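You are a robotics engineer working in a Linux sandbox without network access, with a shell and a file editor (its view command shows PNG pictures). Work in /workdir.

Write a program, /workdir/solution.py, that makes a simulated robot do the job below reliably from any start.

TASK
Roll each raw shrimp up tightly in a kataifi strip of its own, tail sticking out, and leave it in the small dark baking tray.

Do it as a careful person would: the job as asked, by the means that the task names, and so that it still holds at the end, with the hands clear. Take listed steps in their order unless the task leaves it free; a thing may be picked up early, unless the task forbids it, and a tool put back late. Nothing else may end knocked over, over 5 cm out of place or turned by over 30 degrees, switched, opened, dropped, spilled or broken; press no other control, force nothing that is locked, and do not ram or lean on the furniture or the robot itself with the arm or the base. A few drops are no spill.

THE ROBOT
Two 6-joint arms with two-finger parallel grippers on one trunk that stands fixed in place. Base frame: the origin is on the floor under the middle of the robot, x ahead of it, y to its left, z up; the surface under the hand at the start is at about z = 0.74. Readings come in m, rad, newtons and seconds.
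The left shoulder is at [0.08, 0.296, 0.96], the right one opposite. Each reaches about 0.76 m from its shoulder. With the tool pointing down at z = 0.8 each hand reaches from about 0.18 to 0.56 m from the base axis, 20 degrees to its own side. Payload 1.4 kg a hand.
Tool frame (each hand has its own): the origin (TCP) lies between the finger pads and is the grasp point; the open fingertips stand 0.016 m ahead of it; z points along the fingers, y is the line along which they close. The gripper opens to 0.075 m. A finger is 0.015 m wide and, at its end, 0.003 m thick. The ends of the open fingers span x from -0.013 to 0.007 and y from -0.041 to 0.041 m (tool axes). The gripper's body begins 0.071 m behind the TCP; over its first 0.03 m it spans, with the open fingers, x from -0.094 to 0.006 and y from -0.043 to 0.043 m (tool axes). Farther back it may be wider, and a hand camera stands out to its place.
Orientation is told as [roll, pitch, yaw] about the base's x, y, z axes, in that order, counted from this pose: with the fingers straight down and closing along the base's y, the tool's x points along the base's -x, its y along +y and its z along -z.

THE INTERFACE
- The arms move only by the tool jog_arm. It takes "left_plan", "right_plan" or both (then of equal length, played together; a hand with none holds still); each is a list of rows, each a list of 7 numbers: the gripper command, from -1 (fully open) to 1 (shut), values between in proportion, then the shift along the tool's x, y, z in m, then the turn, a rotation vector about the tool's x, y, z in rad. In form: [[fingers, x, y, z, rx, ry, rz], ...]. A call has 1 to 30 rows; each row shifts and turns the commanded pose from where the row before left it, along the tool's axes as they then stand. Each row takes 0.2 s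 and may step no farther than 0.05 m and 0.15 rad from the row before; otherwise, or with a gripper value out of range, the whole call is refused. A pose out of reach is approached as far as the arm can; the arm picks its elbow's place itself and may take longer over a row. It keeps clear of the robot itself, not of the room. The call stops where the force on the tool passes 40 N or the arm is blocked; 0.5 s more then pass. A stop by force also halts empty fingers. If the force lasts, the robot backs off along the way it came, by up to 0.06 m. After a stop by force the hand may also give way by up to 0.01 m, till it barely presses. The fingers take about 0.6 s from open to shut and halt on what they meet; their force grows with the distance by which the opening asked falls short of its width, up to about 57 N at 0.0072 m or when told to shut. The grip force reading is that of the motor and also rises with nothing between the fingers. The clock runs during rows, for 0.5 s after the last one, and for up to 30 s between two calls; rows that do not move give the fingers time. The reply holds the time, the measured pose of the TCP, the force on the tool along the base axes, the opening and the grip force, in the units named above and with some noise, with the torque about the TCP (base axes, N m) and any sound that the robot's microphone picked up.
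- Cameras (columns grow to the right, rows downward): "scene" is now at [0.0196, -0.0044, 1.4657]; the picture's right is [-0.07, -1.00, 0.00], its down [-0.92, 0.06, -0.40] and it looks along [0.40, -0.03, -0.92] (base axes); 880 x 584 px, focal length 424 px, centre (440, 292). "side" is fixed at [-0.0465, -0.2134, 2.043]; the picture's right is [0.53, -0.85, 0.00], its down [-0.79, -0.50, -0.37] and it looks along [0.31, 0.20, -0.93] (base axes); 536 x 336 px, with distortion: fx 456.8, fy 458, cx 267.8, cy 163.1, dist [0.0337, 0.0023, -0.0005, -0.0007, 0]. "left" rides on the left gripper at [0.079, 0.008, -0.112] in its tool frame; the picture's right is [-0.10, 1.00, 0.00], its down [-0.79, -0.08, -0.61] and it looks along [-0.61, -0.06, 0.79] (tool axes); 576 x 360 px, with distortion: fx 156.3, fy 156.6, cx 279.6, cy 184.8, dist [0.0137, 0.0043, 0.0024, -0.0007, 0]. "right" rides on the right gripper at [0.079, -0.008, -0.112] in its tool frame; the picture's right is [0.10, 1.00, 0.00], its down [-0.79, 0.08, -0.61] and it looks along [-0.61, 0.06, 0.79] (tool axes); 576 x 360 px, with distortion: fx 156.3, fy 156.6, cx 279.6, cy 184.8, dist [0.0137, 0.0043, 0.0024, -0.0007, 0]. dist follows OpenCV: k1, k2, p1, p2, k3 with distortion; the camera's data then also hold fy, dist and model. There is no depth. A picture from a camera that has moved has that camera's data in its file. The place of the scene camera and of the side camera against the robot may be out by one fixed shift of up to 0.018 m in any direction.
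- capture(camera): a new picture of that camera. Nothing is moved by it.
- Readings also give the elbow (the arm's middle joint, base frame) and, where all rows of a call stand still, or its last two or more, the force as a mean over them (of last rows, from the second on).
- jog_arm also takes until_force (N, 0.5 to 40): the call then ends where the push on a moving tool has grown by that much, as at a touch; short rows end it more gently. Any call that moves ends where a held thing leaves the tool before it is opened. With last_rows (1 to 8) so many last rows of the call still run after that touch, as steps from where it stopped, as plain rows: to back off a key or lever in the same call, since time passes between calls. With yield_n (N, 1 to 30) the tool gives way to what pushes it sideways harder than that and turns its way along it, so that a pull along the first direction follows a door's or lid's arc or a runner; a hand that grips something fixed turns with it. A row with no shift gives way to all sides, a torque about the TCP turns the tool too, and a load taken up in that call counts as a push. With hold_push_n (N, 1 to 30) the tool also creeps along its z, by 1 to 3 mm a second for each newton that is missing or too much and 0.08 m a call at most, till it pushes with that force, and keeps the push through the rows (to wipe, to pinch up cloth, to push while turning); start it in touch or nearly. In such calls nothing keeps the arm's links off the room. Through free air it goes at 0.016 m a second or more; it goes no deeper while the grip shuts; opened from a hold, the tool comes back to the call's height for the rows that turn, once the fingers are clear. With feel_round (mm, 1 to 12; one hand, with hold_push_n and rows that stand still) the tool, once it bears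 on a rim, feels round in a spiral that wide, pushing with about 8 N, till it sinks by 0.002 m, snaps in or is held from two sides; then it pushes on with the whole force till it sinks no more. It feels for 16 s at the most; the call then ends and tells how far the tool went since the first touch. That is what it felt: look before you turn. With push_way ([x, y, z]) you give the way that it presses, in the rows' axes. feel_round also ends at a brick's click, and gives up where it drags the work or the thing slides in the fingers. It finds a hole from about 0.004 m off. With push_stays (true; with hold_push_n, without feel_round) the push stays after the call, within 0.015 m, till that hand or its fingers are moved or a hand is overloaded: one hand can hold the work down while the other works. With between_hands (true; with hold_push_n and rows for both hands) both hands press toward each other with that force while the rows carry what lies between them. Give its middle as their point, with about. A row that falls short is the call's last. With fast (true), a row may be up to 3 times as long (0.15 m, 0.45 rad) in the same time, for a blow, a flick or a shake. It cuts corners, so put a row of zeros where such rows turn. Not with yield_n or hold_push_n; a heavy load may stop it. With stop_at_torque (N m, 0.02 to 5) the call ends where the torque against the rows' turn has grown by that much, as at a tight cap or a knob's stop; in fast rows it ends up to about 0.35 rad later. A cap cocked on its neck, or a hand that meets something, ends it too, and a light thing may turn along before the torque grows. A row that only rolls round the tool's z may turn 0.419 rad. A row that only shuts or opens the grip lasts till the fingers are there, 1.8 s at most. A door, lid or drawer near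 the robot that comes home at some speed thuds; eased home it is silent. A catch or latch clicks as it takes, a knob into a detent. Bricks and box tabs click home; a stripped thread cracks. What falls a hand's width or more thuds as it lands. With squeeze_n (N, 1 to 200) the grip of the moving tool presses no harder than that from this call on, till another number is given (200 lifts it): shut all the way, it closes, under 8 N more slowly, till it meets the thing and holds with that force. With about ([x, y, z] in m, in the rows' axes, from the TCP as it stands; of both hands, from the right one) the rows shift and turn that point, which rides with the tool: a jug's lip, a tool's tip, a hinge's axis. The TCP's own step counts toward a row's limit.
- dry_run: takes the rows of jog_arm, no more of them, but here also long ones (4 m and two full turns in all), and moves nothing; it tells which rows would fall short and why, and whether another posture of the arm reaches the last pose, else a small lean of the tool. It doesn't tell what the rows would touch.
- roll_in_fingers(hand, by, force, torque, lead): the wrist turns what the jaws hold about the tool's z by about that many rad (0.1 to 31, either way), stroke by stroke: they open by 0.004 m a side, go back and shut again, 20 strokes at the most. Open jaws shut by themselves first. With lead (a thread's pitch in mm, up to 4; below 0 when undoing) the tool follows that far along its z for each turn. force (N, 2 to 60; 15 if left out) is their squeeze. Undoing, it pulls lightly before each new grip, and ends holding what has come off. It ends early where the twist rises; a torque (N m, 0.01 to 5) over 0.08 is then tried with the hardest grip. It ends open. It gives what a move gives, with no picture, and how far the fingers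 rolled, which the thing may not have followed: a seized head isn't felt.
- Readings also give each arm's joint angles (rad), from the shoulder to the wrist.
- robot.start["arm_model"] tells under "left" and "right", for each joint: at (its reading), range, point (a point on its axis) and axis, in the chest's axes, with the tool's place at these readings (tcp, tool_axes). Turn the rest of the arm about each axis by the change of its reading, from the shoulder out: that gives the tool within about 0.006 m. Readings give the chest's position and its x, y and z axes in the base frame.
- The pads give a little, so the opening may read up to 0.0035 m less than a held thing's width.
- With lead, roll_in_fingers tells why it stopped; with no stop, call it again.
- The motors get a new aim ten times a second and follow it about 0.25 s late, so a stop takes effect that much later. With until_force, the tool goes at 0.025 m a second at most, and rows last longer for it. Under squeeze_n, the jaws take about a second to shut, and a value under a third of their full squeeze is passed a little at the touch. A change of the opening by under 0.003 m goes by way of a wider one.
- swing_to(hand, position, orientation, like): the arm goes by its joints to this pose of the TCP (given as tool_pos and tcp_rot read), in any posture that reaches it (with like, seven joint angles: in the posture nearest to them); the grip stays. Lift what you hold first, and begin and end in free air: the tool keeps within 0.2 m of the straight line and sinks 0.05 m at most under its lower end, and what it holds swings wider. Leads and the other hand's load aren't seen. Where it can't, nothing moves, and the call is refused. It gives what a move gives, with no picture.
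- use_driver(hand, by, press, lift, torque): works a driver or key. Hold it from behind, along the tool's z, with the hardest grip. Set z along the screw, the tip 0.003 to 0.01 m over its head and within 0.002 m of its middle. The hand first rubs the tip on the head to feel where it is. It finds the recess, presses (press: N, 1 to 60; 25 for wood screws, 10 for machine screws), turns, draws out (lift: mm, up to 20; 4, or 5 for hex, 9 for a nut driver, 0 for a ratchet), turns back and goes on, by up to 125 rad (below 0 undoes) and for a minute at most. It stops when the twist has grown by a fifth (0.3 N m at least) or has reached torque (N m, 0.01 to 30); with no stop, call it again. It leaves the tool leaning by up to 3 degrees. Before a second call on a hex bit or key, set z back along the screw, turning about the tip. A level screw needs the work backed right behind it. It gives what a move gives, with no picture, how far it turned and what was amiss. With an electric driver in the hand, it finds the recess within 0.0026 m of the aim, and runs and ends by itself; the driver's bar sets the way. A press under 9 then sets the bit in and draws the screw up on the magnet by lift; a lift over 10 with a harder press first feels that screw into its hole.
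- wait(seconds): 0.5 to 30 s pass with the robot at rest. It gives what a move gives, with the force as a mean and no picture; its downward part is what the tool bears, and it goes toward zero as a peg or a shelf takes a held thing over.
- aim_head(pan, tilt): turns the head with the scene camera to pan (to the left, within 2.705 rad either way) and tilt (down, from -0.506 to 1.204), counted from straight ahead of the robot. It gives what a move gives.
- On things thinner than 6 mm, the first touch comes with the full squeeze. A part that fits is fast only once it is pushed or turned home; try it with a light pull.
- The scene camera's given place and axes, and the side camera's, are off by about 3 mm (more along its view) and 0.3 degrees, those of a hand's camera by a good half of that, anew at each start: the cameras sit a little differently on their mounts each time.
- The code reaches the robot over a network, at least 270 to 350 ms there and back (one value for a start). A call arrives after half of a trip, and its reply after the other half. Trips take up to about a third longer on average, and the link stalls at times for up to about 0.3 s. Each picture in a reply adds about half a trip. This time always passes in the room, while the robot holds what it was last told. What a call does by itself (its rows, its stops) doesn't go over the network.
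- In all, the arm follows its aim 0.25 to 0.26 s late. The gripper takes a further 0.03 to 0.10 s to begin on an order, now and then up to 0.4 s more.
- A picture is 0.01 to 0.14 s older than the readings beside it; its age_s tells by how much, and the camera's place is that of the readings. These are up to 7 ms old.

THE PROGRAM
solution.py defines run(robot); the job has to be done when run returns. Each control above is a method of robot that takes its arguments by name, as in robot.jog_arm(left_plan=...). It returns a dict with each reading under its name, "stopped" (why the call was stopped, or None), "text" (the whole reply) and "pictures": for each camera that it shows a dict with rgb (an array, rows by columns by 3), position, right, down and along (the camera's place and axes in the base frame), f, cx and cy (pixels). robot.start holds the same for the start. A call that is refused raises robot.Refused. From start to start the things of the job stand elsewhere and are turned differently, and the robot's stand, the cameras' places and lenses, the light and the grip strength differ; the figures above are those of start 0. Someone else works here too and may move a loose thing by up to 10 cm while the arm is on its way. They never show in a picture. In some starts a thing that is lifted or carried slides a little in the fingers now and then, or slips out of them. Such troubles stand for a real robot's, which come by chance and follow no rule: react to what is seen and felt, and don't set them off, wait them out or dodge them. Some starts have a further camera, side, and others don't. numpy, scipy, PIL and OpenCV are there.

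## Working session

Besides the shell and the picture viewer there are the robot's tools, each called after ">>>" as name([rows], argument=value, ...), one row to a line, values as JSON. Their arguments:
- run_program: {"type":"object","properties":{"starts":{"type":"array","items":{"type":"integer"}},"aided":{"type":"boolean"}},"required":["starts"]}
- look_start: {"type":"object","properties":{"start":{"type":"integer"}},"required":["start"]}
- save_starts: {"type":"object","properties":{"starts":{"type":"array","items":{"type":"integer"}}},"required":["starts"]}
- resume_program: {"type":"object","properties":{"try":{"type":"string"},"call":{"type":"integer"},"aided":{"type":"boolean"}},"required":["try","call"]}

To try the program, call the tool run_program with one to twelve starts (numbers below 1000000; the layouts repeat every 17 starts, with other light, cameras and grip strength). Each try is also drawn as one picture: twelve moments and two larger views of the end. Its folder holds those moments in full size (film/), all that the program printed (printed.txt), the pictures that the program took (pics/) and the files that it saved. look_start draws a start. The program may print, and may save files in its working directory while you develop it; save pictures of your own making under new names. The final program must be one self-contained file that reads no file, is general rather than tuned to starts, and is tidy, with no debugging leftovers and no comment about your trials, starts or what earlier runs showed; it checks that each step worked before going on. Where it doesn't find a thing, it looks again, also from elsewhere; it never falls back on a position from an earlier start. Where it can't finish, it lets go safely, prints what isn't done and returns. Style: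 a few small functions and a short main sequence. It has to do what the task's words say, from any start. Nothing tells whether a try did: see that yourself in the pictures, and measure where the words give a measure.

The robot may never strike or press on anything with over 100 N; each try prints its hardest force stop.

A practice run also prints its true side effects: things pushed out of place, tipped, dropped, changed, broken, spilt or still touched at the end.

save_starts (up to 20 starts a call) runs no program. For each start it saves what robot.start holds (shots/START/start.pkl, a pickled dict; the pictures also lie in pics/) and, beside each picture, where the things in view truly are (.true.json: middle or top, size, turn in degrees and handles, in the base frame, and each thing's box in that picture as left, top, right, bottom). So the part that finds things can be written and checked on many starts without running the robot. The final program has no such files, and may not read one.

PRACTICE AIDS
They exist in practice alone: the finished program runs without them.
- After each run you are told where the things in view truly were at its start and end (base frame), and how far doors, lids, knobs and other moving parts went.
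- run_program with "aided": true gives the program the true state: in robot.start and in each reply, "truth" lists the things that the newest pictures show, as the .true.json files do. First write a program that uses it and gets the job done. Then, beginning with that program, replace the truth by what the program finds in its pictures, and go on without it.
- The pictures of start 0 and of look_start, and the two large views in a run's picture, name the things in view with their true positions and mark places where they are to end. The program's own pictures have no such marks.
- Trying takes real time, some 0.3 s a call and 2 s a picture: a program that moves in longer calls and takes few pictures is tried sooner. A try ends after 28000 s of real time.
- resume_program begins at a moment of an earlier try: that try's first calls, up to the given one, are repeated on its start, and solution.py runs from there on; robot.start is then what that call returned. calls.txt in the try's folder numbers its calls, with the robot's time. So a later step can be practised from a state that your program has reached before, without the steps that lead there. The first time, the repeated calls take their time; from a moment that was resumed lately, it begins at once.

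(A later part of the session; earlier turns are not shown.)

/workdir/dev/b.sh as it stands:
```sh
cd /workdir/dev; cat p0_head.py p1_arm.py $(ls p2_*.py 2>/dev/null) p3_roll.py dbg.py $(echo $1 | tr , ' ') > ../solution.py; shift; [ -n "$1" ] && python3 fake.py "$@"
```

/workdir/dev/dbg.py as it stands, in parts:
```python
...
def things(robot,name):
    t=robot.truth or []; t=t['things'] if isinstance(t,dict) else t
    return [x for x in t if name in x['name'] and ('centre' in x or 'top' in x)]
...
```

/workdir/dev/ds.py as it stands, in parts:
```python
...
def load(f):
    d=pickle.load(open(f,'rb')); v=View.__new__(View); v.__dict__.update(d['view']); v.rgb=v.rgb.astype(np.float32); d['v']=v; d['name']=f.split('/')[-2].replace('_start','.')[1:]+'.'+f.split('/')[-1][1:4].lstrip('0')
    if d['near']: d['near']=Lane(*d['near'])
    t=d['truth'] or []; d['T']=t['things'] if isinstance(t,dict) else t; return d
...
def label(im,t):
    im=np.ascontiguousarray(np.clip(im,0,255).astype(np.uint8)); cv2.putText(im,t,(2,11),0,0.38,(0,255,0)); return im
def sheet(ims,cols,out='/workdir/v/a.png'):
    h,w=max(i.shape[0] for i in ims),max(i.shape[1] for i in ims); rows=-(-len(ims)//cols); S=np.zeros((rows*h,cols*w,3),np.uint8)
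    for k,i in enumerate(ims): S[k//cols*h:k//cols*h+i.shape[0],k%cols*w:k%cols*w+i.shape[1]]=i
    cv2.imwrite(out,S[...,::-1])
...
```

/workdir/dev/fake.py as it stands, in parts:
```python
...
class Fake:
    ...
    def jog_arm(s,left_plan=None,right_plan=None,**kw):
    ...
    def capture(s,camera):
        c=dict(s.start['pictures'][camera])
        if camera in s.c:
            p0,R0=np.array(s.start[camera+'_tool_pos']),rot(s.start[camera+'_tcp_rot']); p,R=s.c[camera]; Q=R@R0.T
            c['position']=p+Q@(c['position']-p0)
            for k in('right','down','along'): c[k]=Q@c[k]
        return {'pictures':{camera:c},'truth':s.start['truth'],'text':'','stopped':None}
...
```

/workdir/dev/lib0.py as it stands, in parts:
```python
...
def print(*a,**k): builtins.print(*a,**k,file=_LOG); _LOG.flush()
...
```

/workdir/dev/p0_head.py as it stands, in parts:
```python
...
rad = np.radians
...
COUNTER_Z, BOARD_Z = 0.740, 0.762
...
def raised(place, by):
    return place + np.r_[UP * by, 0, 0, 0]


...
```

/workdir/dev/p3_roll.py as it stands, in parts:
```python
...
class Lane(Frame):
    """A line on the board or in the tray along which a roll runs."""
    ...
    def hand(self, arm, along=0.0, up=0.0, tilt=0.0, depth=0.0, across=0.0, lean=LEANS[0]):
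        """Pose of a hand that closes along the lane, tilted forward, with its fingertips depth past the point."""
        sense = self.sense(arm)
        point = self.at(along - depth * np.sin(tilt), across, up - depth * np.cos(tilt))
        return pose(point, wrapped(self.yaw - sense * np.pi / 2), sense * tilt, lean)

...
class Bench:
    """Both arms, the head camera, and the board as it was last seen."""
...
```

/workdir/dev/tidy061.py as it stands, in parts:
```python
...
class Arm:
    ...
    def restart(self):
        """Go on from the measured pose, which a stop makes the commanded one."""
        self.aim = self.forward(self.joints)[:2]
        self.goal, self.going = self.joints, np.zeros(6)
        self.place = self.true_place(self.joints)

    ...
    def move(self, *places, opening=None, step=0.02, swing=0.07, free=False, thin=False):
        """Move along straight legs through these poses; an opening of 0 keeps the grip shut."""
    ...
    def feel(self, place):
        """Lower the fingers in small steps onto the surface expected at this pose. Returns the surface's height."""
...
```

View /workdir/v/a.png

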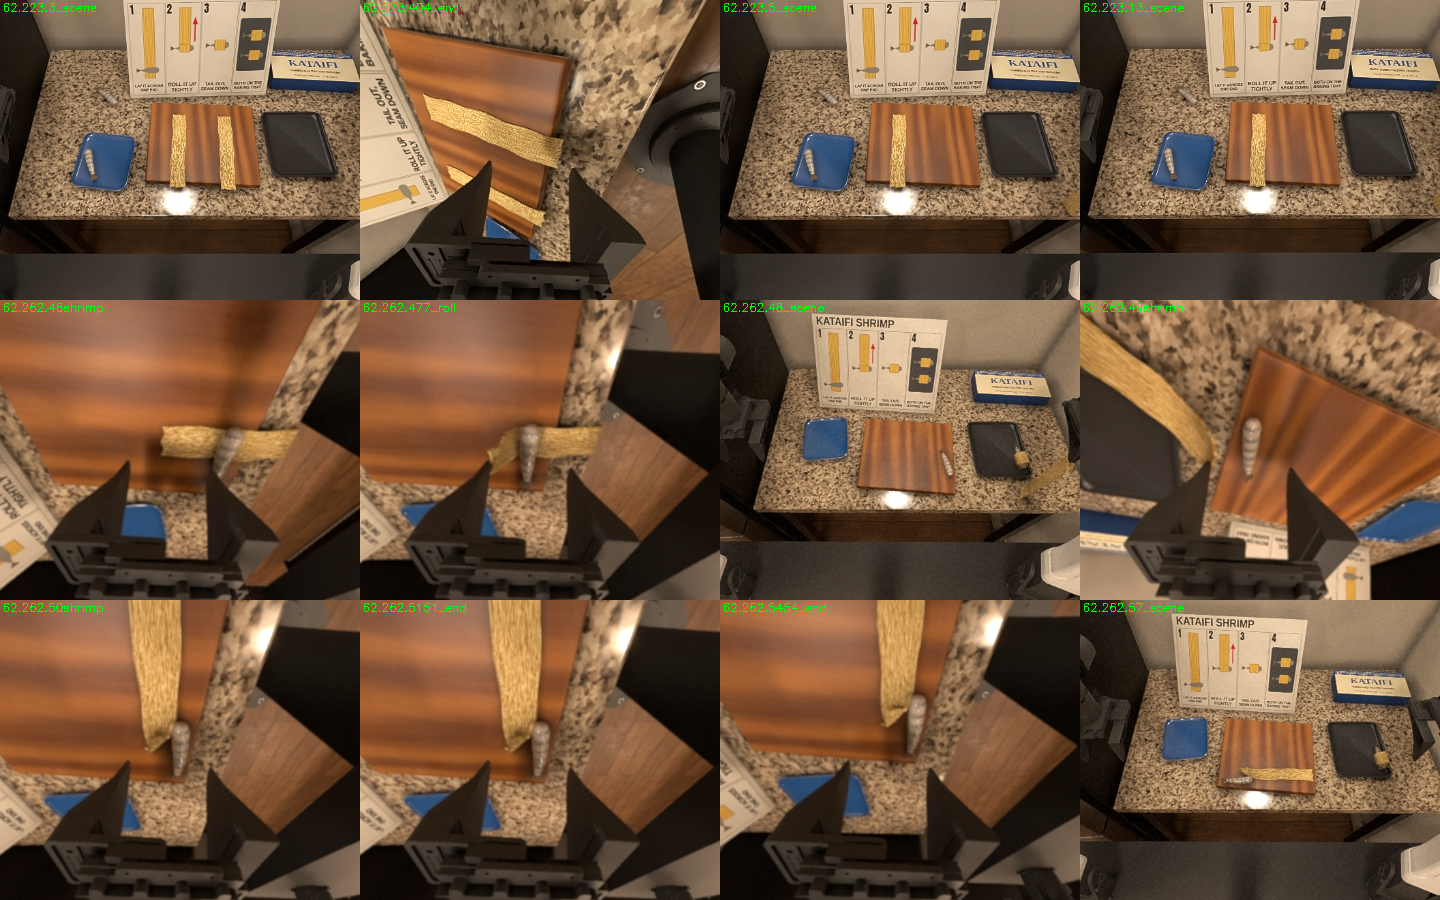

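```bash
cd /workdir; grep -ho "^draw [a-z]* by [0-9]* W[0-9.]*" runs/05*/log.txt runs/06*/log.txt | sed 's/.*W//' | sort -n | uniq -c | tr '\n' ' '; echo; grep -h "^held" runs/05[4-8]*/log.txt runs/06*/log.txt | sed 's/.* W\([0-9.]*\).*/\1/' | sort -n | uniq -c | tr '\n' ' '; echo; grep -A2 "^draw.* W1.[0-7]" runs/05*/log.txt runs/06*/log.txt | cut -c1-120; grep -A3 -E "^held.* W(2\.|3\.[0-2])" runs/05[4-8]*/log.txt runs/06*/log.txt | cut -c1-130; cd dev; python3 - <<'P'
from ds import *
ims=[]
for run,k in (('062_start223',14),('062_start262',47),('062_start262',49)):
    d=load(glob.glob(f'/workdir/runs/{run}/d{k:03d}_*.pkl')[0]); ims.append(label(cv2.resize(d['v'].rgb[40:300,130:440]*1.5,None,fx=1.6,fy=1.6),d['name']))
sheet(ims,3)
P
```

```text
      1 1.3       1 1.5       4 1.6       5 1.7      17 1.8      28 1.9      18 2.0       4 2.1       2 2.2       1 2.5       1 3.1 
      1 1.5       2 1.6       1 1.7       1 1.8       1 1.9       6 2.0       1 2.1       1 2.2       2 2.3       2 2.5       1 2.6       3 2.7       5 2.9       1 3.0       5 3.1       2 3.2       1 3.3       3 3.4       4 3.5      13 3.6      13 3.7      18 3.8       9 3.9       5 4.0       1 4.1       5 4.2       1 4.3       1 4.4       1 4.5       1 4.6       2 4.8       1 5.1       1 5.3       1 5.5 
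runs/052_start75/log.txt:draw left by 115 W1.5 [-95. -30.   5.]
runs/052_start75/log.txt-drawn [110.  -1.]
runs/052_start75/log.txt-lane [[7.0, 9.0, 1.0], [175.0, 7.0, -79.0]] t413
--
runs/053_start28/log.txt:draw right by 103 W1.6 [100.  30.   5.]
runs/053_start28/log.txt-drawn [99. -1.]
runs/053_start28/log.txt-lane [[6.0, -8.0, 1.0], [227.0, -7.0, -28.0]] t107
--
runs/057_start142/log.txt:draw right by 69 W1.7 [92. 30.  5.]
runs/057_start142/log.txt-drawn [66. -1.]
runs/057_start142/log.txt-lane [[-5.0, 1.0, 1.0], [216.0, 3.0, -19.0]] t102
--
runs/058_start159/log.txt:draw right by 74 W1.6 [-30.  92.  30.   5.]
runs/058_start159/log.txt-drawn [69. -1.]
runs/058_start159/log.txt-lane [[4.0, -5.0, 1.0], [222.0, -2.0, -36.0]] t486
--
runs/058_start164/log.txt:draw right by 100 W1.6 [-30. 100.  30.   5.]
runs/058_start164/log.txt-drawn [96. -2.]
runs/058_start164/log.txt-lane [[4.0, -6.0, 1.0], [225.0, -3.0, -22.0]] t107
--
runs/058_start164/log.txt:draw right by 77 W1.7 [-30. 100.  30.   5.]
runs/058_start164/log.txt-drawn [71. -2.]
runs/058_start164/log.txt-lane [[2.0, -5.0, 1.0], [225.0, -2.0, -21.0]] t405
--
runs/060_start223/log.txt:draw right by 110 W1.3 [-30.  87.  30.   5.]
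runs/060_start223/log.txt-draw right by 110 W1.8 [-30.  87.  30.   5.]
runs/060_start223/log.txt-drawn [108.   1.]
--
runs/060_start230/log.txt:draw right by 54 W1.7 [-18.  90.  18.   5.]
runs/060_start230/log.txt-drawn [51.  0.]
runs/060_start230/log.txt-lane [[-4.0, -7.0, 1.0], [219.0, 1.0, -16.0]] t436
--
runs/062_start223/log.txt:draw right by 112 W1.6 [-30.  87.  30.   5.]
runs/062_start223/log.txt-NONE end 6
runs/062_start223/log.txt-NONE end 8
--
runs/062_start230/log.txt:draw right by 54 W1.7 [-18.  90.  18.   5.]
runs/062_start230/log.txt-drawn [52.  0.]
runs/062_start230/log.txt-lane [[-3.0, -7.0, 1.0], [219.0, -1.0, -15.0]] t423
--
runs/062_start262/log.txt:draw right by 105 W1.7 [-30.  85.  30.   5.]
runs/062_start262/log.txt-drawn [98.  0.]
runs/062_start262/log.txt-lane [[-6.0, 5.0, 1.0], [160.0, 4.0, -79.0]] t113
runs/054_start101/log.txt:held right -5 5 over0 W2.7 w3 tip11,2 s82,-5,13 y0 a82 r68 o2 L160,2,-1
runs/054_start101/log.txt-wrapped 40 W2.1 S0 w2 tip82,41 s82,-5,13 y1 a191 r34 o6 L160,2,-1
runs/054_start101/log.txt-folded w74 tip69,60 s82,-5,13 y0 a245 r24 o6 L160,2,-1
runs/054_start101/log.txt-tray floor -1.9
--
runs/054_start101/log.txt:held left -5 5 over0 W2.3 w2 tip9,2 s85,-2,13 y4 a80 r68 o1 L160,4,-1
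runs/054_start101/log.txt-wrapped 40 W2.1 S3 w2 tip84,43 s85,-2,13 y4 a192 r27 o1 L160,4,-1
runs/054_start101/log.txt-folded w75 tip69,59 s86,-2,13 y3 a270 r24 o-1 L158,4,-1
runs/054_start101/log.txt-tray floor -1.8
--
runs/054_start102/log.txt:held right -5 5 over0 W2.0 w2 tip10,3 s73,15,13 y3 a81 r67 o-4 L162,-4,-1
runs/054_start102/log.txt-wrapped 40 W1.9 S0 w2 tip79,41 s74,15,13 y1 a199 r30 o-0 L162,-4,-1
runs/054_start102/log.txt-folded w75 tip67,61 s73,15,13 y3 a282 r15 o4 L162,-4,-1
runs/054_start102/log.txt-tray floor -1.8
--
runs/054_start102/log.txt:held left -5 5 over0 W3.1 w3 tip10,2 s78,14,12 y0 a86 r64 o1 L158,3,-1
runs/054_start102/log.txt-wrapped 40 W2.7 S0 w3 tip90,44 s81,14,13 y0 a212 r38 o-2 L155,3,-1
runs/054_start102/log.txt-folded w75 tip73,60 s78,14,13 y0 a279 r21 o1 L158,3,-1
runs/054_start102/log.txt-tray floor -1.8
--
runs/054_start103/log.txt:held right -5 15 over0 W2.1 w2 tip8,5 s66,2,12 y0 a82 r71 o3 L152,8,-18
runs/054_start103/log.txt-wrapped 40 W1.6 S0 w2 tip87,43 s66,2,13 y0 a198 r33 o9 L152,8,-18
runs/054_start103/log.txt-folded w75 tip72,59 s66,2,12 y0 a267 r22 o10 L152,8,-18
runs/054_start103/log.txt-tray floor -0.6
--
runs/054_start103/log.txt:held left -5 10 over0 W3.1 w3 tip10,3 s55,8,13 y6 a96 r50 o-0 L151,-2,-18
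runs/054_start103/log.txt-wrapped 40 W3.0 S6 w3 tip87,43 s64,9,13 y6 a215 r48 o5 L141,-3,-18
runs/054_start103/log.txt-folded w75 tip72,61 s56,8,12 y6 a279 r28 o0 L150,-2,-18
runs/054_start103/log.txt-tray floor -1.7
--
runs/054_start104/log.txt:held right -5 5 over0 W2.5 w2 tip9,3 s75,-4,13 y4 a82 r64 o-1 L127,-2,-57
runs/054_start104/log.txt-wrapped 40 W2.3 S3 w2 tip84,42 s76,-4,13 y3 a211 r36 o3 L126,-2,-57
runs/054_start104/log.txt-folded w75 tip70,61 s75,-4,13 y4 a289 r19 o5 L127,-2,-57
runs/054_start104/log.txt-tray floor -0.5
--
runs/054_start104/log.txt:held right -5 5 over0 W2.5 w2 tip10,4 s76,-5,12 y4 a87 r61 o4 L123,6,-55
runs/054_start104/log.txt-wrapped 40 W2.3 S3 w2 tip79,39 s76,-5,12 y3 a198 r27 o8 L122,6,-55
runs/054_start104/log.txt-folded w75 tip67,59 s76,-5,13 y3 a240 r14 o14 L122,6,-55
runs/054_start104/log.txt-tray floor -0.5
--
runs/054_start106/log.txt:held right -5 5 over0 W2.2 w2 tip10,3 s83,6,13 y3 a80 r69 o1 L159,1,-1
runs/054_start106/log.txt-wrapped 40 W2.0 S3 w2 tip85,43 s83,7,13 y2 a196 r31 o6 L159,0,-1
runs/054_start106/log.txt-folded w75 tip69,62 s84,7,13 y7 a266 r20 o13 L159,0,-1
runs/054_start106/log.txt-tray floor -1.2
--
runs/054_start106/log.txt:held left -5 5 over0 W2.0 w2 tip8,3 s81,9,13 y1 a81 r67 o-1 L159,2,-1
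runs/054_start106/log.txt-wrapped 40 W2.0 S0 w2 tip88,43 s83,9,13 y-3 a204 r30 o-2 L157,2,-1
runs/054_start106/log.txt-folded w75 tip73,60 s82,9,13 y-1 a280 r24 o-3 L158,2,-1
runs/054_start106/log.txt-tray floor -2.0
--
runs/054_start107/log.txt:held right -5 25 over0 W2.0 w2 tip10,7 s68,-2,12 y0 a89 r63 o1 L162,5,-1
runs/054_start107/log.txt-wrapped 40 W1.9 S0 w2 tip84,42 s70,-2,13 y0 a211 r36 o8 L160,5,-1
runs/054_start107/log.txt-folded w75 tip68,60 s68,-2,13 y0 a284 r19 o9 L162,5,-1
runs/054_start107/log.txt-tray floor -1.2
--
runs/054_start108/log.txt:held right -5 5 over0 W2.0 w2 tip10,4 s78,-6,13 y4 a80 r65 o5 L141,9,-46
runs/054_start108/log.txt-wrapped 40 W1.5 S3 w2 tip82,41 s78,-6,12 y4 a215 r26 o14 L141,9,-46
runs/054_start108/log.txt-folded w75 tip69,60 s78,-6,13 y4 a280 r17 o10 L141,9,-46
runs/054_start108/log.txt-tray floor -1.1
--
runs/054_start109/log.txt:held right -5 10 over0 W2.3 w2 tip11,5 s77,-2,13 y0 a84 r68 o2 L101,-1,-74
runs/054_start109/log.txt-wrapped 40 W2.1 S0 w2 tip88,43 s77,-2,12 y0 a199 r36 o6 L100,-1,-74
runs/054_start109/log.txt-folded w74 tip71,60 s77,-2,13 y0 a285 r24 o1 L100,-1,-74
runs/054_start109/log.txt-tray floor -1.1
--
runs/054_start110/log.txt:held right -5 5 over0 W2.0 w2 tip10,3 s75,2,13 y0 a83 r66 o-2 L159,-2,-1
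runs/054_start110/log.txt-wrapped 40 W1.8 S0 w2 tip88,42 s76,2,13 y-1 a212 r36 o1 L159,-2,-1
runs/054_start110/log.txt-folded w75 tip71,61 s75,2,13 y0 a290 r19 o6 L159,-2,-1
runs/054_start110/log.txt-tray floor -0.4
--
runs/054_start111/log.txt:held right -5 5 over0 W2.0 w2 tip9,3 s73,7,13 y0 a81 r73 o-2 L157,1,-1
runs/054_start111/log.txt-wrapped 40 W2.0 S0 w2 tip92,45 s73,7,13 y0 a214 r33 o3 L157,1,-1
runs/054_start111/log.txt-folded w75 tip75,61 s73,7,13 y0 a292 r18 o8 L157,1,-1
runs/054_start111/log.txt-tray floor -1.8
--
runs/057_start138/log.txt:held right -4 5 over0 W3.0 w3 tip16,5 s81,-3,12 y0 a81 r62 o6 L139,4,-44
runs/057_start138/log.txt-wrapped 40 W2.5 S0 w2 tip79,37 s83,-4,12 y0 a187 r23 o7 L138,5,-44
runs/057_start138/log.txt-folded w75 tip69,61 s82,-3,12 y0 a211 r19 o11 L139,4,-44
--
runs/057_start140/log.txt:held right -4 0 over0 W2.7 w3 tip19,2 s77,14,13 y0 a81 r62 o-5 L158,-5,-1
runs/057_start140/log.txt-wrapped 40 W2.7 S-3 w3 tip79,34 s77,14,13 y0 a184 r23 o-5 L158,-5,-1
runs/057_start140/log.txt-folded w74 tip70,60 s77,14,13 y0 a239 r16 o-4 L158,-4,-1
runs/057_start140/log.txt-{'PINCH_TILT': -0.2094, 'DOUBLE_PINCH': 0.0022}
--
runs/057_start141/log.txt:held left -4 0 over0 W2.6 w3 tip19,2 s83,-5,12 y1 a87 r56 o5 L146,8,-38
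runs/057_start141/log.txt-wrapped 40 W2.6 S0 w3 tip75,37 s83,-5,12 y1 a191 r29 o4 L146,8,-38
runs/057_start141/log.txt-folded w75 tip68,62 s84,-5,12 y1 a240 r15 o6 L145,7,-38
--
runs/057_start142/log.txt:held right -12 0 over0 W3.1 w3 tip18,2 s69,9,13 y0 a82 r64 o-9 L147,-4,-19
runs/057_start142/log.txt-wrapped 40 W3.1 S0 w3 tip87,39 s69,9,13 y0 a200 r32 o-5 L147,-4,-19
runs/057_start142/log.txt-folded w75 tip76,61 s69,9,13 y0 a267 r23 o-3 L147,-4,-19
runs/057_start142/log.txt-{'PINCH_TILT': -0.0698, 'DOUBLE_PINCH': 0.0022}
--
runs/057_start146/log.txt:held right -12 0 over0 W3.1 w3 tip19,2 s83,-6,13 y0 a82 r59 o-1 L155,-1,-1
runs/057_start146/log.txt-wrapped 40 W3.0 S-3 w3 tip88,37 s85,-6,13 y0 a205 r33 o-2 L154,-1,-1
runs/057_start146/log.txt-folded w75 tip76,60 s82,-7,13 y0 a266 r20 o1 L156,-0,-1
runs/057_start146/log.txt-{'PINCH_TILT': -0.2094, 'DOUBLE_PINCH': 0.0022}
--
runs/057_start150/log.txt:held left -12 10 over0 W2.7 w3 tip16,1 s85,-7,13 y0 a298 r4 o33 L82,94,1
runs/057_start150/log.txt-wrapped 40 W2.4 S0 w2 tip81,36 s86,-6,13 y0 a197 r26 o-1 L160,3,-1
runs/057_start150/log.txt-folded w75 tip72,59 s86,-6,13 y0 a242 r25 o-5 L160,3,-1
runs/057_start150/log.txt-{'PINCH_TILT': -0.0698, 'DOUBLE_PINCH': 0.0012}
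--
runs/057_start152/log.txt:held right -4 0 over0 W2.9 w3 tip21,3 s71,-13,13 y0 a82 r55 o4 L158,5,-1
runs/057_start152/log.txt-wrapped 40 W2.9 S0 w3 tip82,35 s72,-13,12 y1 a202 r28 o5 L157,5,-1
runs/057_start152/log.txt-folded w75 tip72,60 s71,-13,13 y0 a265 r22 o1 L157,5,-1
runs/057_start152/log.txt-{'PINCH_TILT': -0.2094, 'DOUBLE_PINCH': 0.0022}
--
runs/058_start166/log.txt:held left -11 25 over0 W3.2 w3 tip16,6 s65,-4,13 y0 a81 r64 o1 L154,1,-1
runs/058_start166/log.txt-wrapped 40 W3.2 S0 w3 tip89,39 s67,-5,12 y0 a194 r26 o0 L152,2,-1
runs/058_start166/log.txt-folded w75 tip75,60 s66,-5,12 y0 a291 r21 o1 L153,2,-1
runs/058_start166/log.txt-tray floor -3.5
--
runs/058_start167/log.txt:held right -11 0 over0 W2.9 w3 tip20,6 s73,14,12 y0 a81 r72 o-6 L65,-6,1
runs/058_start167/log.txt-wrapped 40 W2.4 S0 w2 tip81,37 s74,15,12 y1 a79 r57 o-10 L64,-7,1
runs/058_start167/log.txt-folded w75 tip73,60 s73,15,12 y0 a79 r57 o-9 L65,-7,1
runs/058_start167/log.txt-raised w4 tip-16,38 s59,19,12 y1 a80 r61 o-9 L65,-4,1
--
runs/058_start167/log.txt:held right -11 0 over0 W2.9 w3 tip17,10 s78,4,13 y-1 a81 r77 o3 L49,8,1
runs/058_start167/log.txt-STOP right stopped in row 12 (right hand): the held thing left the tool; the commanded pose is now th []
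runs/058_start167/log.txt-wrapped 40 W1.7 S0 w2 tip95,40 s78,4,13 y-1 a81 r73 o3 L49,8,1
runs/058_start167/log.txt-folded w75 tip84,62 s78,4,13 y-1 a81 r73 o3 L49,8,1
--
runs/058_start167/log.txt:held right -11 0 over0 W2.9 w3 tip16,5 s74,9,13 y-2 a81 r73 o-1 L49,1,1
runs/058_start167/log.txt-wrapped 40 W1.9 S0 w2 tip94,46 s74,9,13 y-2 a80 r68 o-2 L49,1,1
runs/058_start167/log.txt-folded w75 tip77,63 s74,9,13 y-2 a80 r68 o-2 L49,1,1
runs/058_start167/log.txt-NONE roll 84
--
runs/060_start230/log.txt:held left -6 0 over0 W3.1 w3 tip16,3 s73,-7,13 y0 a92 r64 o2 L146,7,-16
runs/060_start230/log.txt-wrapped 40 W2.9 S0 w3 tip90,40 s73,-7,13 y0 a210 r40 o-1 L146,7,-16
runs/060_start230/log.txt-folded w75 tip77,59 s73,-7,13 y0 a290 r23 o-7 L146,7,-16
runs/060_start230/log.txt-tray floor -1.4
--
runs/062_start262/log.txt:held right -6 5 over0 W2.9 w3 tip17,4 s72,7,13 y-1 a87 r67 o-1 L94,0,-79
runs/062_start262/log.txt-wrapped 40 W2.7 S0 w3 tip86,39 s72,7,13 y-1 a190 r30 o7 L94,0,-79
runs/062_start262/log.txt-folded w75 tip77,59 s72,7,13 y0 a135 r60 o6 L94,0,-79
runs/062_start262/log.txt-raised w3 tip-11,36 s41,0,12 y-14 a111 r64 o7 L125,7,-60
--
runs/062_start264/log.txt:held right -6 0 over0 W3.2 w3 tip17,2 s70,-2,13 y1 a84 r64 o-2 L146,-5,-17
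runs/062_start264/log.txt-wrapped 40 W3.2 S3 w3 tip87,38 s71,-1,12 y1 a198 r30 o5 L145,-6,-17
runs/062_start264/log.txt-folded w74 tip75,60 s72,-2,13 y2 a277 r21 o4 L145,-5,-17
runs/062_start264/log.txt-tray floor -1.0
```

View /workdir/v/a.png

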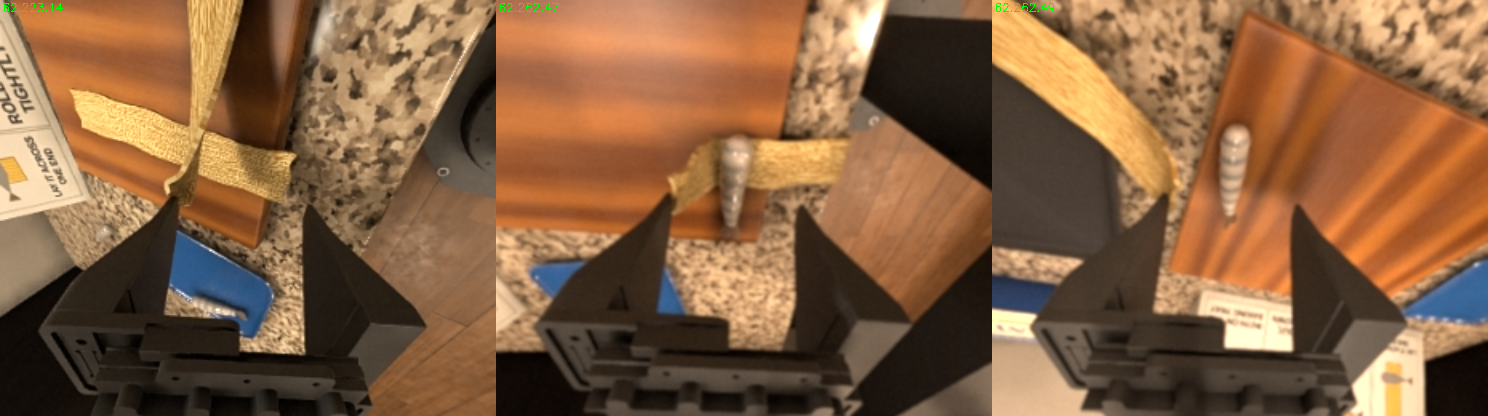

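```bash
cd /workdir; grep -n "aim_head" runs/062_start223/calls.txt | head -5; sed -n 50,64p runs/062_start223/calls.txt; sed -n 48,64p runs/062_start223/calls.log | cut -c1-200; grep -n "aim_head" runs/062_start257/calls.txt | sed -n 7,12p
cat > solution.py <<'P'
import numpy as np
def run(robot):
    print(sorted(robot.start.keys()))
    def rows(*r,**k):
        rep=robot.jog_arm(right_plan=[list(map(float,x)) for x in r],**k); print(round(rep['right_width'],4),rep['stopped'])
    def look(): rows([-1,0,0,0,0,0,0],[-1,0,0,0,0,0,0]); robot.capture(camera='right')
    look()
    rows([1,0,0,0,0,0,0],[1,0,0,0,0,0,0],squeeze_n=200); look()
    rows([1,0,0,0,0,0,0],[1,0,0,0,0,0,0],[1,0,0,0,0,0,0],squeeze_n=200); look()
    rows([0.93,0,0,0,0,0,0],[0.93,0,0,0,0,0,0],[0.93,0,0,0,0,0,0]); look()
    rows([-1,0,0,-0.06,0,0,0],[-1,0,0,0.06,0,0,0],[-1,0,0,-0.06,0,0,0],[-1,0,0,0.06,0,0,0],fast=True); look()
    rows([-1,0,0,0,0,0,0.4],[-1,0,0,0,0,0,0.4],[-1,0,0,0,0,0,-0.4],[-1,0,0,0,0,0,-0.4],fast=True); look()
P
```

```text
3:3 6.1 s aim_head
48:48 79.1 s aim_head
50:50 81.7 s aim_head
62:62 109.9 s aim_head
64:64 112.1 s aim_head
50 81.7 s aim_head
51 82.0 s capture
52 87.2 s jog_arm
53 87.5 s capture
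54 88.1 s capture
55 89.9 s jog_arm
56 93.8 s jog_arm
57 96.7 s jog_arm
58 100.8 s jog_arm
59 102.3 s jog_arm
60 104.2 s jog_arm
61 108.5 s jog_arm
62 109.9 s aim_head
63 110.3 s capture
64 112.1 s aim_head
158.2 l n14 [652.9 168.9 804.8] [46. 10. 35.] q [ 18.  71.  34.  51. 116.  64.] F [-8.  3.  0.] w74.6 [-24.  34. -55.] 
165.7 l n26 [618.9 236.  799.1] [-90.  -9.  15.] q [  7.  71.  30.  69.  76. -79.] F [-2.  0. -1.] w74.6 [  1. -15. -49.] 
169.2 l n6 [619.1 237.5 776.3] [-96. -20.  10.] q [  8.  57.  66.  39.  80. -84.] F [ 3. -1. -2.] w37.7 [  0. -16. -26.] 
170.7 l n3 [620.7 236.3 761.3] [-96. -20.   9.] q [  8.  58.  67.  35.  80. -84.] F [-1.  0.  2.] w37.7 [ -1. -15. -11.] 
172.2 l n3 [622.  236.5 759. ] [-96. -20.   9.] q [  8.  59.  67.  35.  80. -84.] F [-6.  1.  1.] w37.7 [ -2. -15.  -9.] 
173.7 l n3 [621.7 237.8 757. ] [-96. -20.   9.] q [  8.  59.  66.  35.  80. -84.] F [-2.  1.  1.] w37.7 [ -2. -17.  -7.] 
175.3 l n3 [621.6 238.  755.5] [-96. -20.   9.] q [  8.  59.  66.  35.  80. -84.] F [ 0. -0.  2.] w37.7 [ -2. -17.  -6.] 
176.8 l n3 [621.  238.1 752. ] [-96. -20.   9.] q [  8.  60.  67.  35.  80. -84.] F [ 0. -1.  0.] w37.7 [ -1. -17.  -2.] 
178.3 l n3 [621.4 237.2 751.7] [-96. -20.   9.] q [  8.  60.  67.  34.  80. -84.] F [-0.  0.  2.] w37.7 [ -2. -16.  -2.] 
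179.7 l n3 [621.6 236.9 749.6] [-96. -20.   9.] q [  8.  60.  67.  34.  80. -84.] F [-2.  1.  2.] w37.7 [ -2. -16.   0.] 
181.2 l n3 [621.7 237.4 747.4] [-96. -20.   9.] q [  8.  60.  66.  34.  80. -84.] F [-7.  1.  3.] w37.7 [ -2. -16.   3.] 
182.6 l n3 [621.5 237.8 747. ] [-96. -20.   9.] q [  8.  60.  67.  34.  80. -84.] F [ 2. -0.  8.] w37.4 [ -2. -17.   3.] 
184.1 l n3 [621.2 238.1 746.4] [-96. -20.   9.] q [  8.  60.  67.  34.  80. -84.] F [ 0. -0. 11.] w37.4 [ -2. -17.   4.] 
185.9 l n4 [622.4 238.6 748.9] [-96. -20.   9.] q [  8.  60.  67.  34.  80. -84.] F [-2. -0. -0.] w37.7 [ -3. -18.   1.] 
188.4 l n2 [622.9 238.8 749.4] [-96. -21.   9.] q [  8.  60.  67.  34.  80. -85.] F [ 7. -2.  0.] w20.0 [ -4. -18.   1.] 
190.7 l n7 [620.6 236.9 808.6] [-96. -20.   9.] q [  8.  55.  62.  44.  80. -85.] F [-0.  0. -2.] w20.0 [ -5. -15.  -1.] 
193.4 l n9 [441.1 233.3 808.7] [-96. -20.  10.] q [ 13.  19. 122.  19.  82. -79.] F [ 3.  0. -1.] w20.0 [ -3. -14.   2.] [ -3. -42. -54.] 
214:214 402.0 s aim_head
226:226 429.8 s aim_head
228:228 431.8 s aim_head
248:248 467.1 s aim_head
259:259 486.8 s aim_head
271:271 507.4 s aim_head
```

>>> resume_program(try="062_start223", call=60, aided=true)

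```text
start 223: the program ran to its end; ended at 130 s after 17 calls; force stops 0; side effects: kw strip is still touched; picture: runs/063_start223/film.png
truly, at the start (base frame, m): small dark baking tray top [0.49, -0.385, 0.744], turned -90.0 degrees; buttered kataifi strip middle [0.463, -0.051, 0.763], its own corners [[0.349, -0.026, 0.761], [0.347, -0.066, 0.761], [0.577, -0.074, 0.763], [0.579, -0.038, 0.763]], 100% lying open; buttered kataifi strip middle [0.457, -0.181, 0.763], its own corners [[0.342, -0.156, 0.761], [0.342, -0.194, 0.761], [0.569, -0.205, 0.763], [0.573, -0.166, 0.763]], 100% lying open; straightened raw shrimp middle [0.664, 0.167, 0.75], turned -136.0 degrees; straightened raw shrimp middle [0.418, 0.185, 0.755], turned 17.0 degrees; blue shrimp dish middle [0.434, 0.151, 0.746], turned -98.0 degrees; pastry board middle [0.491, -0.117, 0.751], turned -93.0 degrees; small dark baking tray middle [0.49, -0.385, 0.747], turned -90.0 degrees
truly, at the end (base frame, m): small dark baking tray top [0.49, -0.385, 0.744], turned -90.0 degrees; buttered kataifi strip middle [0.463, -0.051, 0.763], its own corners [[0.349, -0.026, 0.761], [0.347, -0.066, 0.761], [0.577, -0.074, 0.763], [0.579, -0.038, 0.763]], 100% lying open; buttered kataifi strip middle [0.316, -0.176, 0.801], its own corners [[0.279, -0.155, 0.893], [0.278, -0.191, 0.895], [0.391, -0.195, 0.763], [0.395, -0.156, 0.763]], 57% lying open; straightened raw shrimp middle [0.664, 0.167, 0.75], turned -136.0 degrees; straightened raw shrimp middle [0.418, 0.185, 0.755], turned 17.0 degrees; pastry board middle [0.491, -0.117, 0.751], turned -93.0 degrees; blue shrimp dish middle [0.434, 0.151, 0.746], turned -98.0 degrees; small dark baking tray middle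 [0.49, -0.385, 0.747], turned -90.0 degrees
['arm_model', 'chest axes', 'chest position', 'head pan, tilt', 'left_elbow', 'left_grip_force', 'left_joint angles', 'left_tcp_rot', 'left_tool_pos', 'left_width', 'left_wrist_force', 'left_wrist_torque', 'pictures', "right joints allow a turn about the tool's z of", 'right_elbow', 'right_grip_force', 'right_joint angles', 'right_tcp_rot', 'right_tool_pos', 'right_width', 'right_wrist_force', 'right_wrist_torque', 'stopped', 'text', 'time_s', 'truth']
0.0749 None
0.0013 None
0.0749 None
0.0013 None
0.0744 None
0.0031 None
0.0746 None
0.0746 None
0.0746 None
0.0746 None
0.0746 None
```

```bash
cd /workdir/dev; cat > x9.py <<'P'
def main(robot):
    robot.start=dict(robot.start); robot.start['pictures']={h:robot.capture(camera=h)['pictures'][h] for h in ('left','right')}
    b=Bench(robot); a=b.right; a.error[:6]=rad([-0.4,-0.2,-0.1,-0.7,0.4,-1.9]); a.error[6:9]=[0.0035,0.0103,-0.001]; a.restart(); a.opening=0.03
    home=a.place.copy(); print((home[:3]*1000).round(),np.degrees(home[3:]).round())
    def state(tag):
        robot.capture(camera='right'); z=max(max(c[2] for c in s['own_corners']) for s in things(robot,'strip')); print(tag,'top z',z,[s['own_corners'] for s in things(robot,'strip') if s['centre'][1]<-0.1][:1]); return z<0.785
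    lane=Lane([0.38,home[1],BOARD_Z],home[3]-np.pi/2)
    for name,opening,path in (('toward',0.03,((-0.02,0),)),('away',0.03,((0.03,0),)),('across',0.03,((0,0.025),(0,-0.025)))):
        spot=lane.hand(a,lean=0)
        a.move(raised(spot,0.04),opening=opening,free=True); z=a.feel(spot)-BOARD_Z
        a.move(*[lane.hand(a,x,z-0.002,across=y,lean=0) for x,y in path],step=0.005)
        a.move(raised(a.place,0.06),free=True)
        if state(name): break
P
sh b.sh x9.py
```

```text
(no output)
```

>>> resume_program(try="062_start223", call=60, aided=true)

```text
start 223: the program ran to its end; ended at 148 s after 27 calls; force stops 0; side effects: kw strip is still touched; picture: runs/064_start223/film.png
truly, at the start (base frame, m): small dark baking tray top [0.49, -0.385, 0.744], turned -90.0 degrees; buttered kataifi strip middle [0.463, -0.051, 0.763], its own corners [[0.349, -0.026, 0.761], [0.347, -0.066, 0.761], [0.577, -0.074, 0.763], [0.579, -0.038, 0.763]], 100% lying open; buttered kataifi strip middle [0.457, -0.181, 0.763], its own corners [[0.342, -0.156, 0.761], [0.342, -0.194, 0.761], [0.569, -0.205, 0.763], [0.573, -0.166, 0.763]], 100% lying open; straightened raw shrimp middle [0.664, 0.167, 0.75], turned -136.0 degrees; straightened raw shrimp middle [0.418, 0.185, 0.755], turned 17.0 degrees; blue shrimp dish middle [0.434, 0.151, 0.746], turned -98.0 degrees; pastry board middle [0.491, -0.117, 0.751], turned -93.0 degrees; small dark baking tray middle [0.49, -0.385, 0.747], turned -90.0 degrees
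truly, at the end (base frame, m): small dark baking tray top [0.49, -0.385, 0.744], turned -90.0 degrees; buttered kataifi strip middle [0.463, -0.055, 0.763], its own corners [[0.348, -0.032, 0.761], [0.347, -0.072, 0.761], [0.578, -0.075, 0.763], [0.579, -0.04, 0.763]], 100% lying open; buttered kataifi strip middle [0.386, -0.188, 0.773], its own corners [[0.387, -0.174, 0.83], [0.385, -0.21, 0.829], [0.446, -0.204, 0.763], [0.448, -0.165, 0.763]], 50% lying open; straightened raw shrimp middle [0.664, 0.167, 0.75], turned -136.0 degrees; straightened raw shrimp middle [0.418, 0.185, 0.755], turned 17.0 degrees; pastry board middle [0.491, -0.12, 0.751], turned -92.0 degrees; small dark baking tray middle [0.49, -0.385, 0.747], turned -90.0 degrees; blue shrimp dish middle [0.434, 0.151, 0.746], turned -98.0 degrees; recipe leaflet middle [0.76, -0.115, 0.873], turned -88.0 degrees
[ 257. -156.  873.] [87. 30.  5.]
toward top z 0.83 [[[0.37, -0.151, 0.828], [0.369, -0.187, 0.83], [0.443, -0.199, 0.763], [0.445, -0.16, 0.763]]]
away top z 0.831 [[[0.403, -0.155, 0.829], [0.417, -0.185, 0.831], [0.443, -0.199, 0.763], [0.446, -0.16, 0.763]]]
across top z 0.83 [[[0.387, -0.174, 0.83], [0.385, -0.21, 0.829], [0.446, -0.204, 0.763], [0.448, -0.165, 0.763]]]
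```

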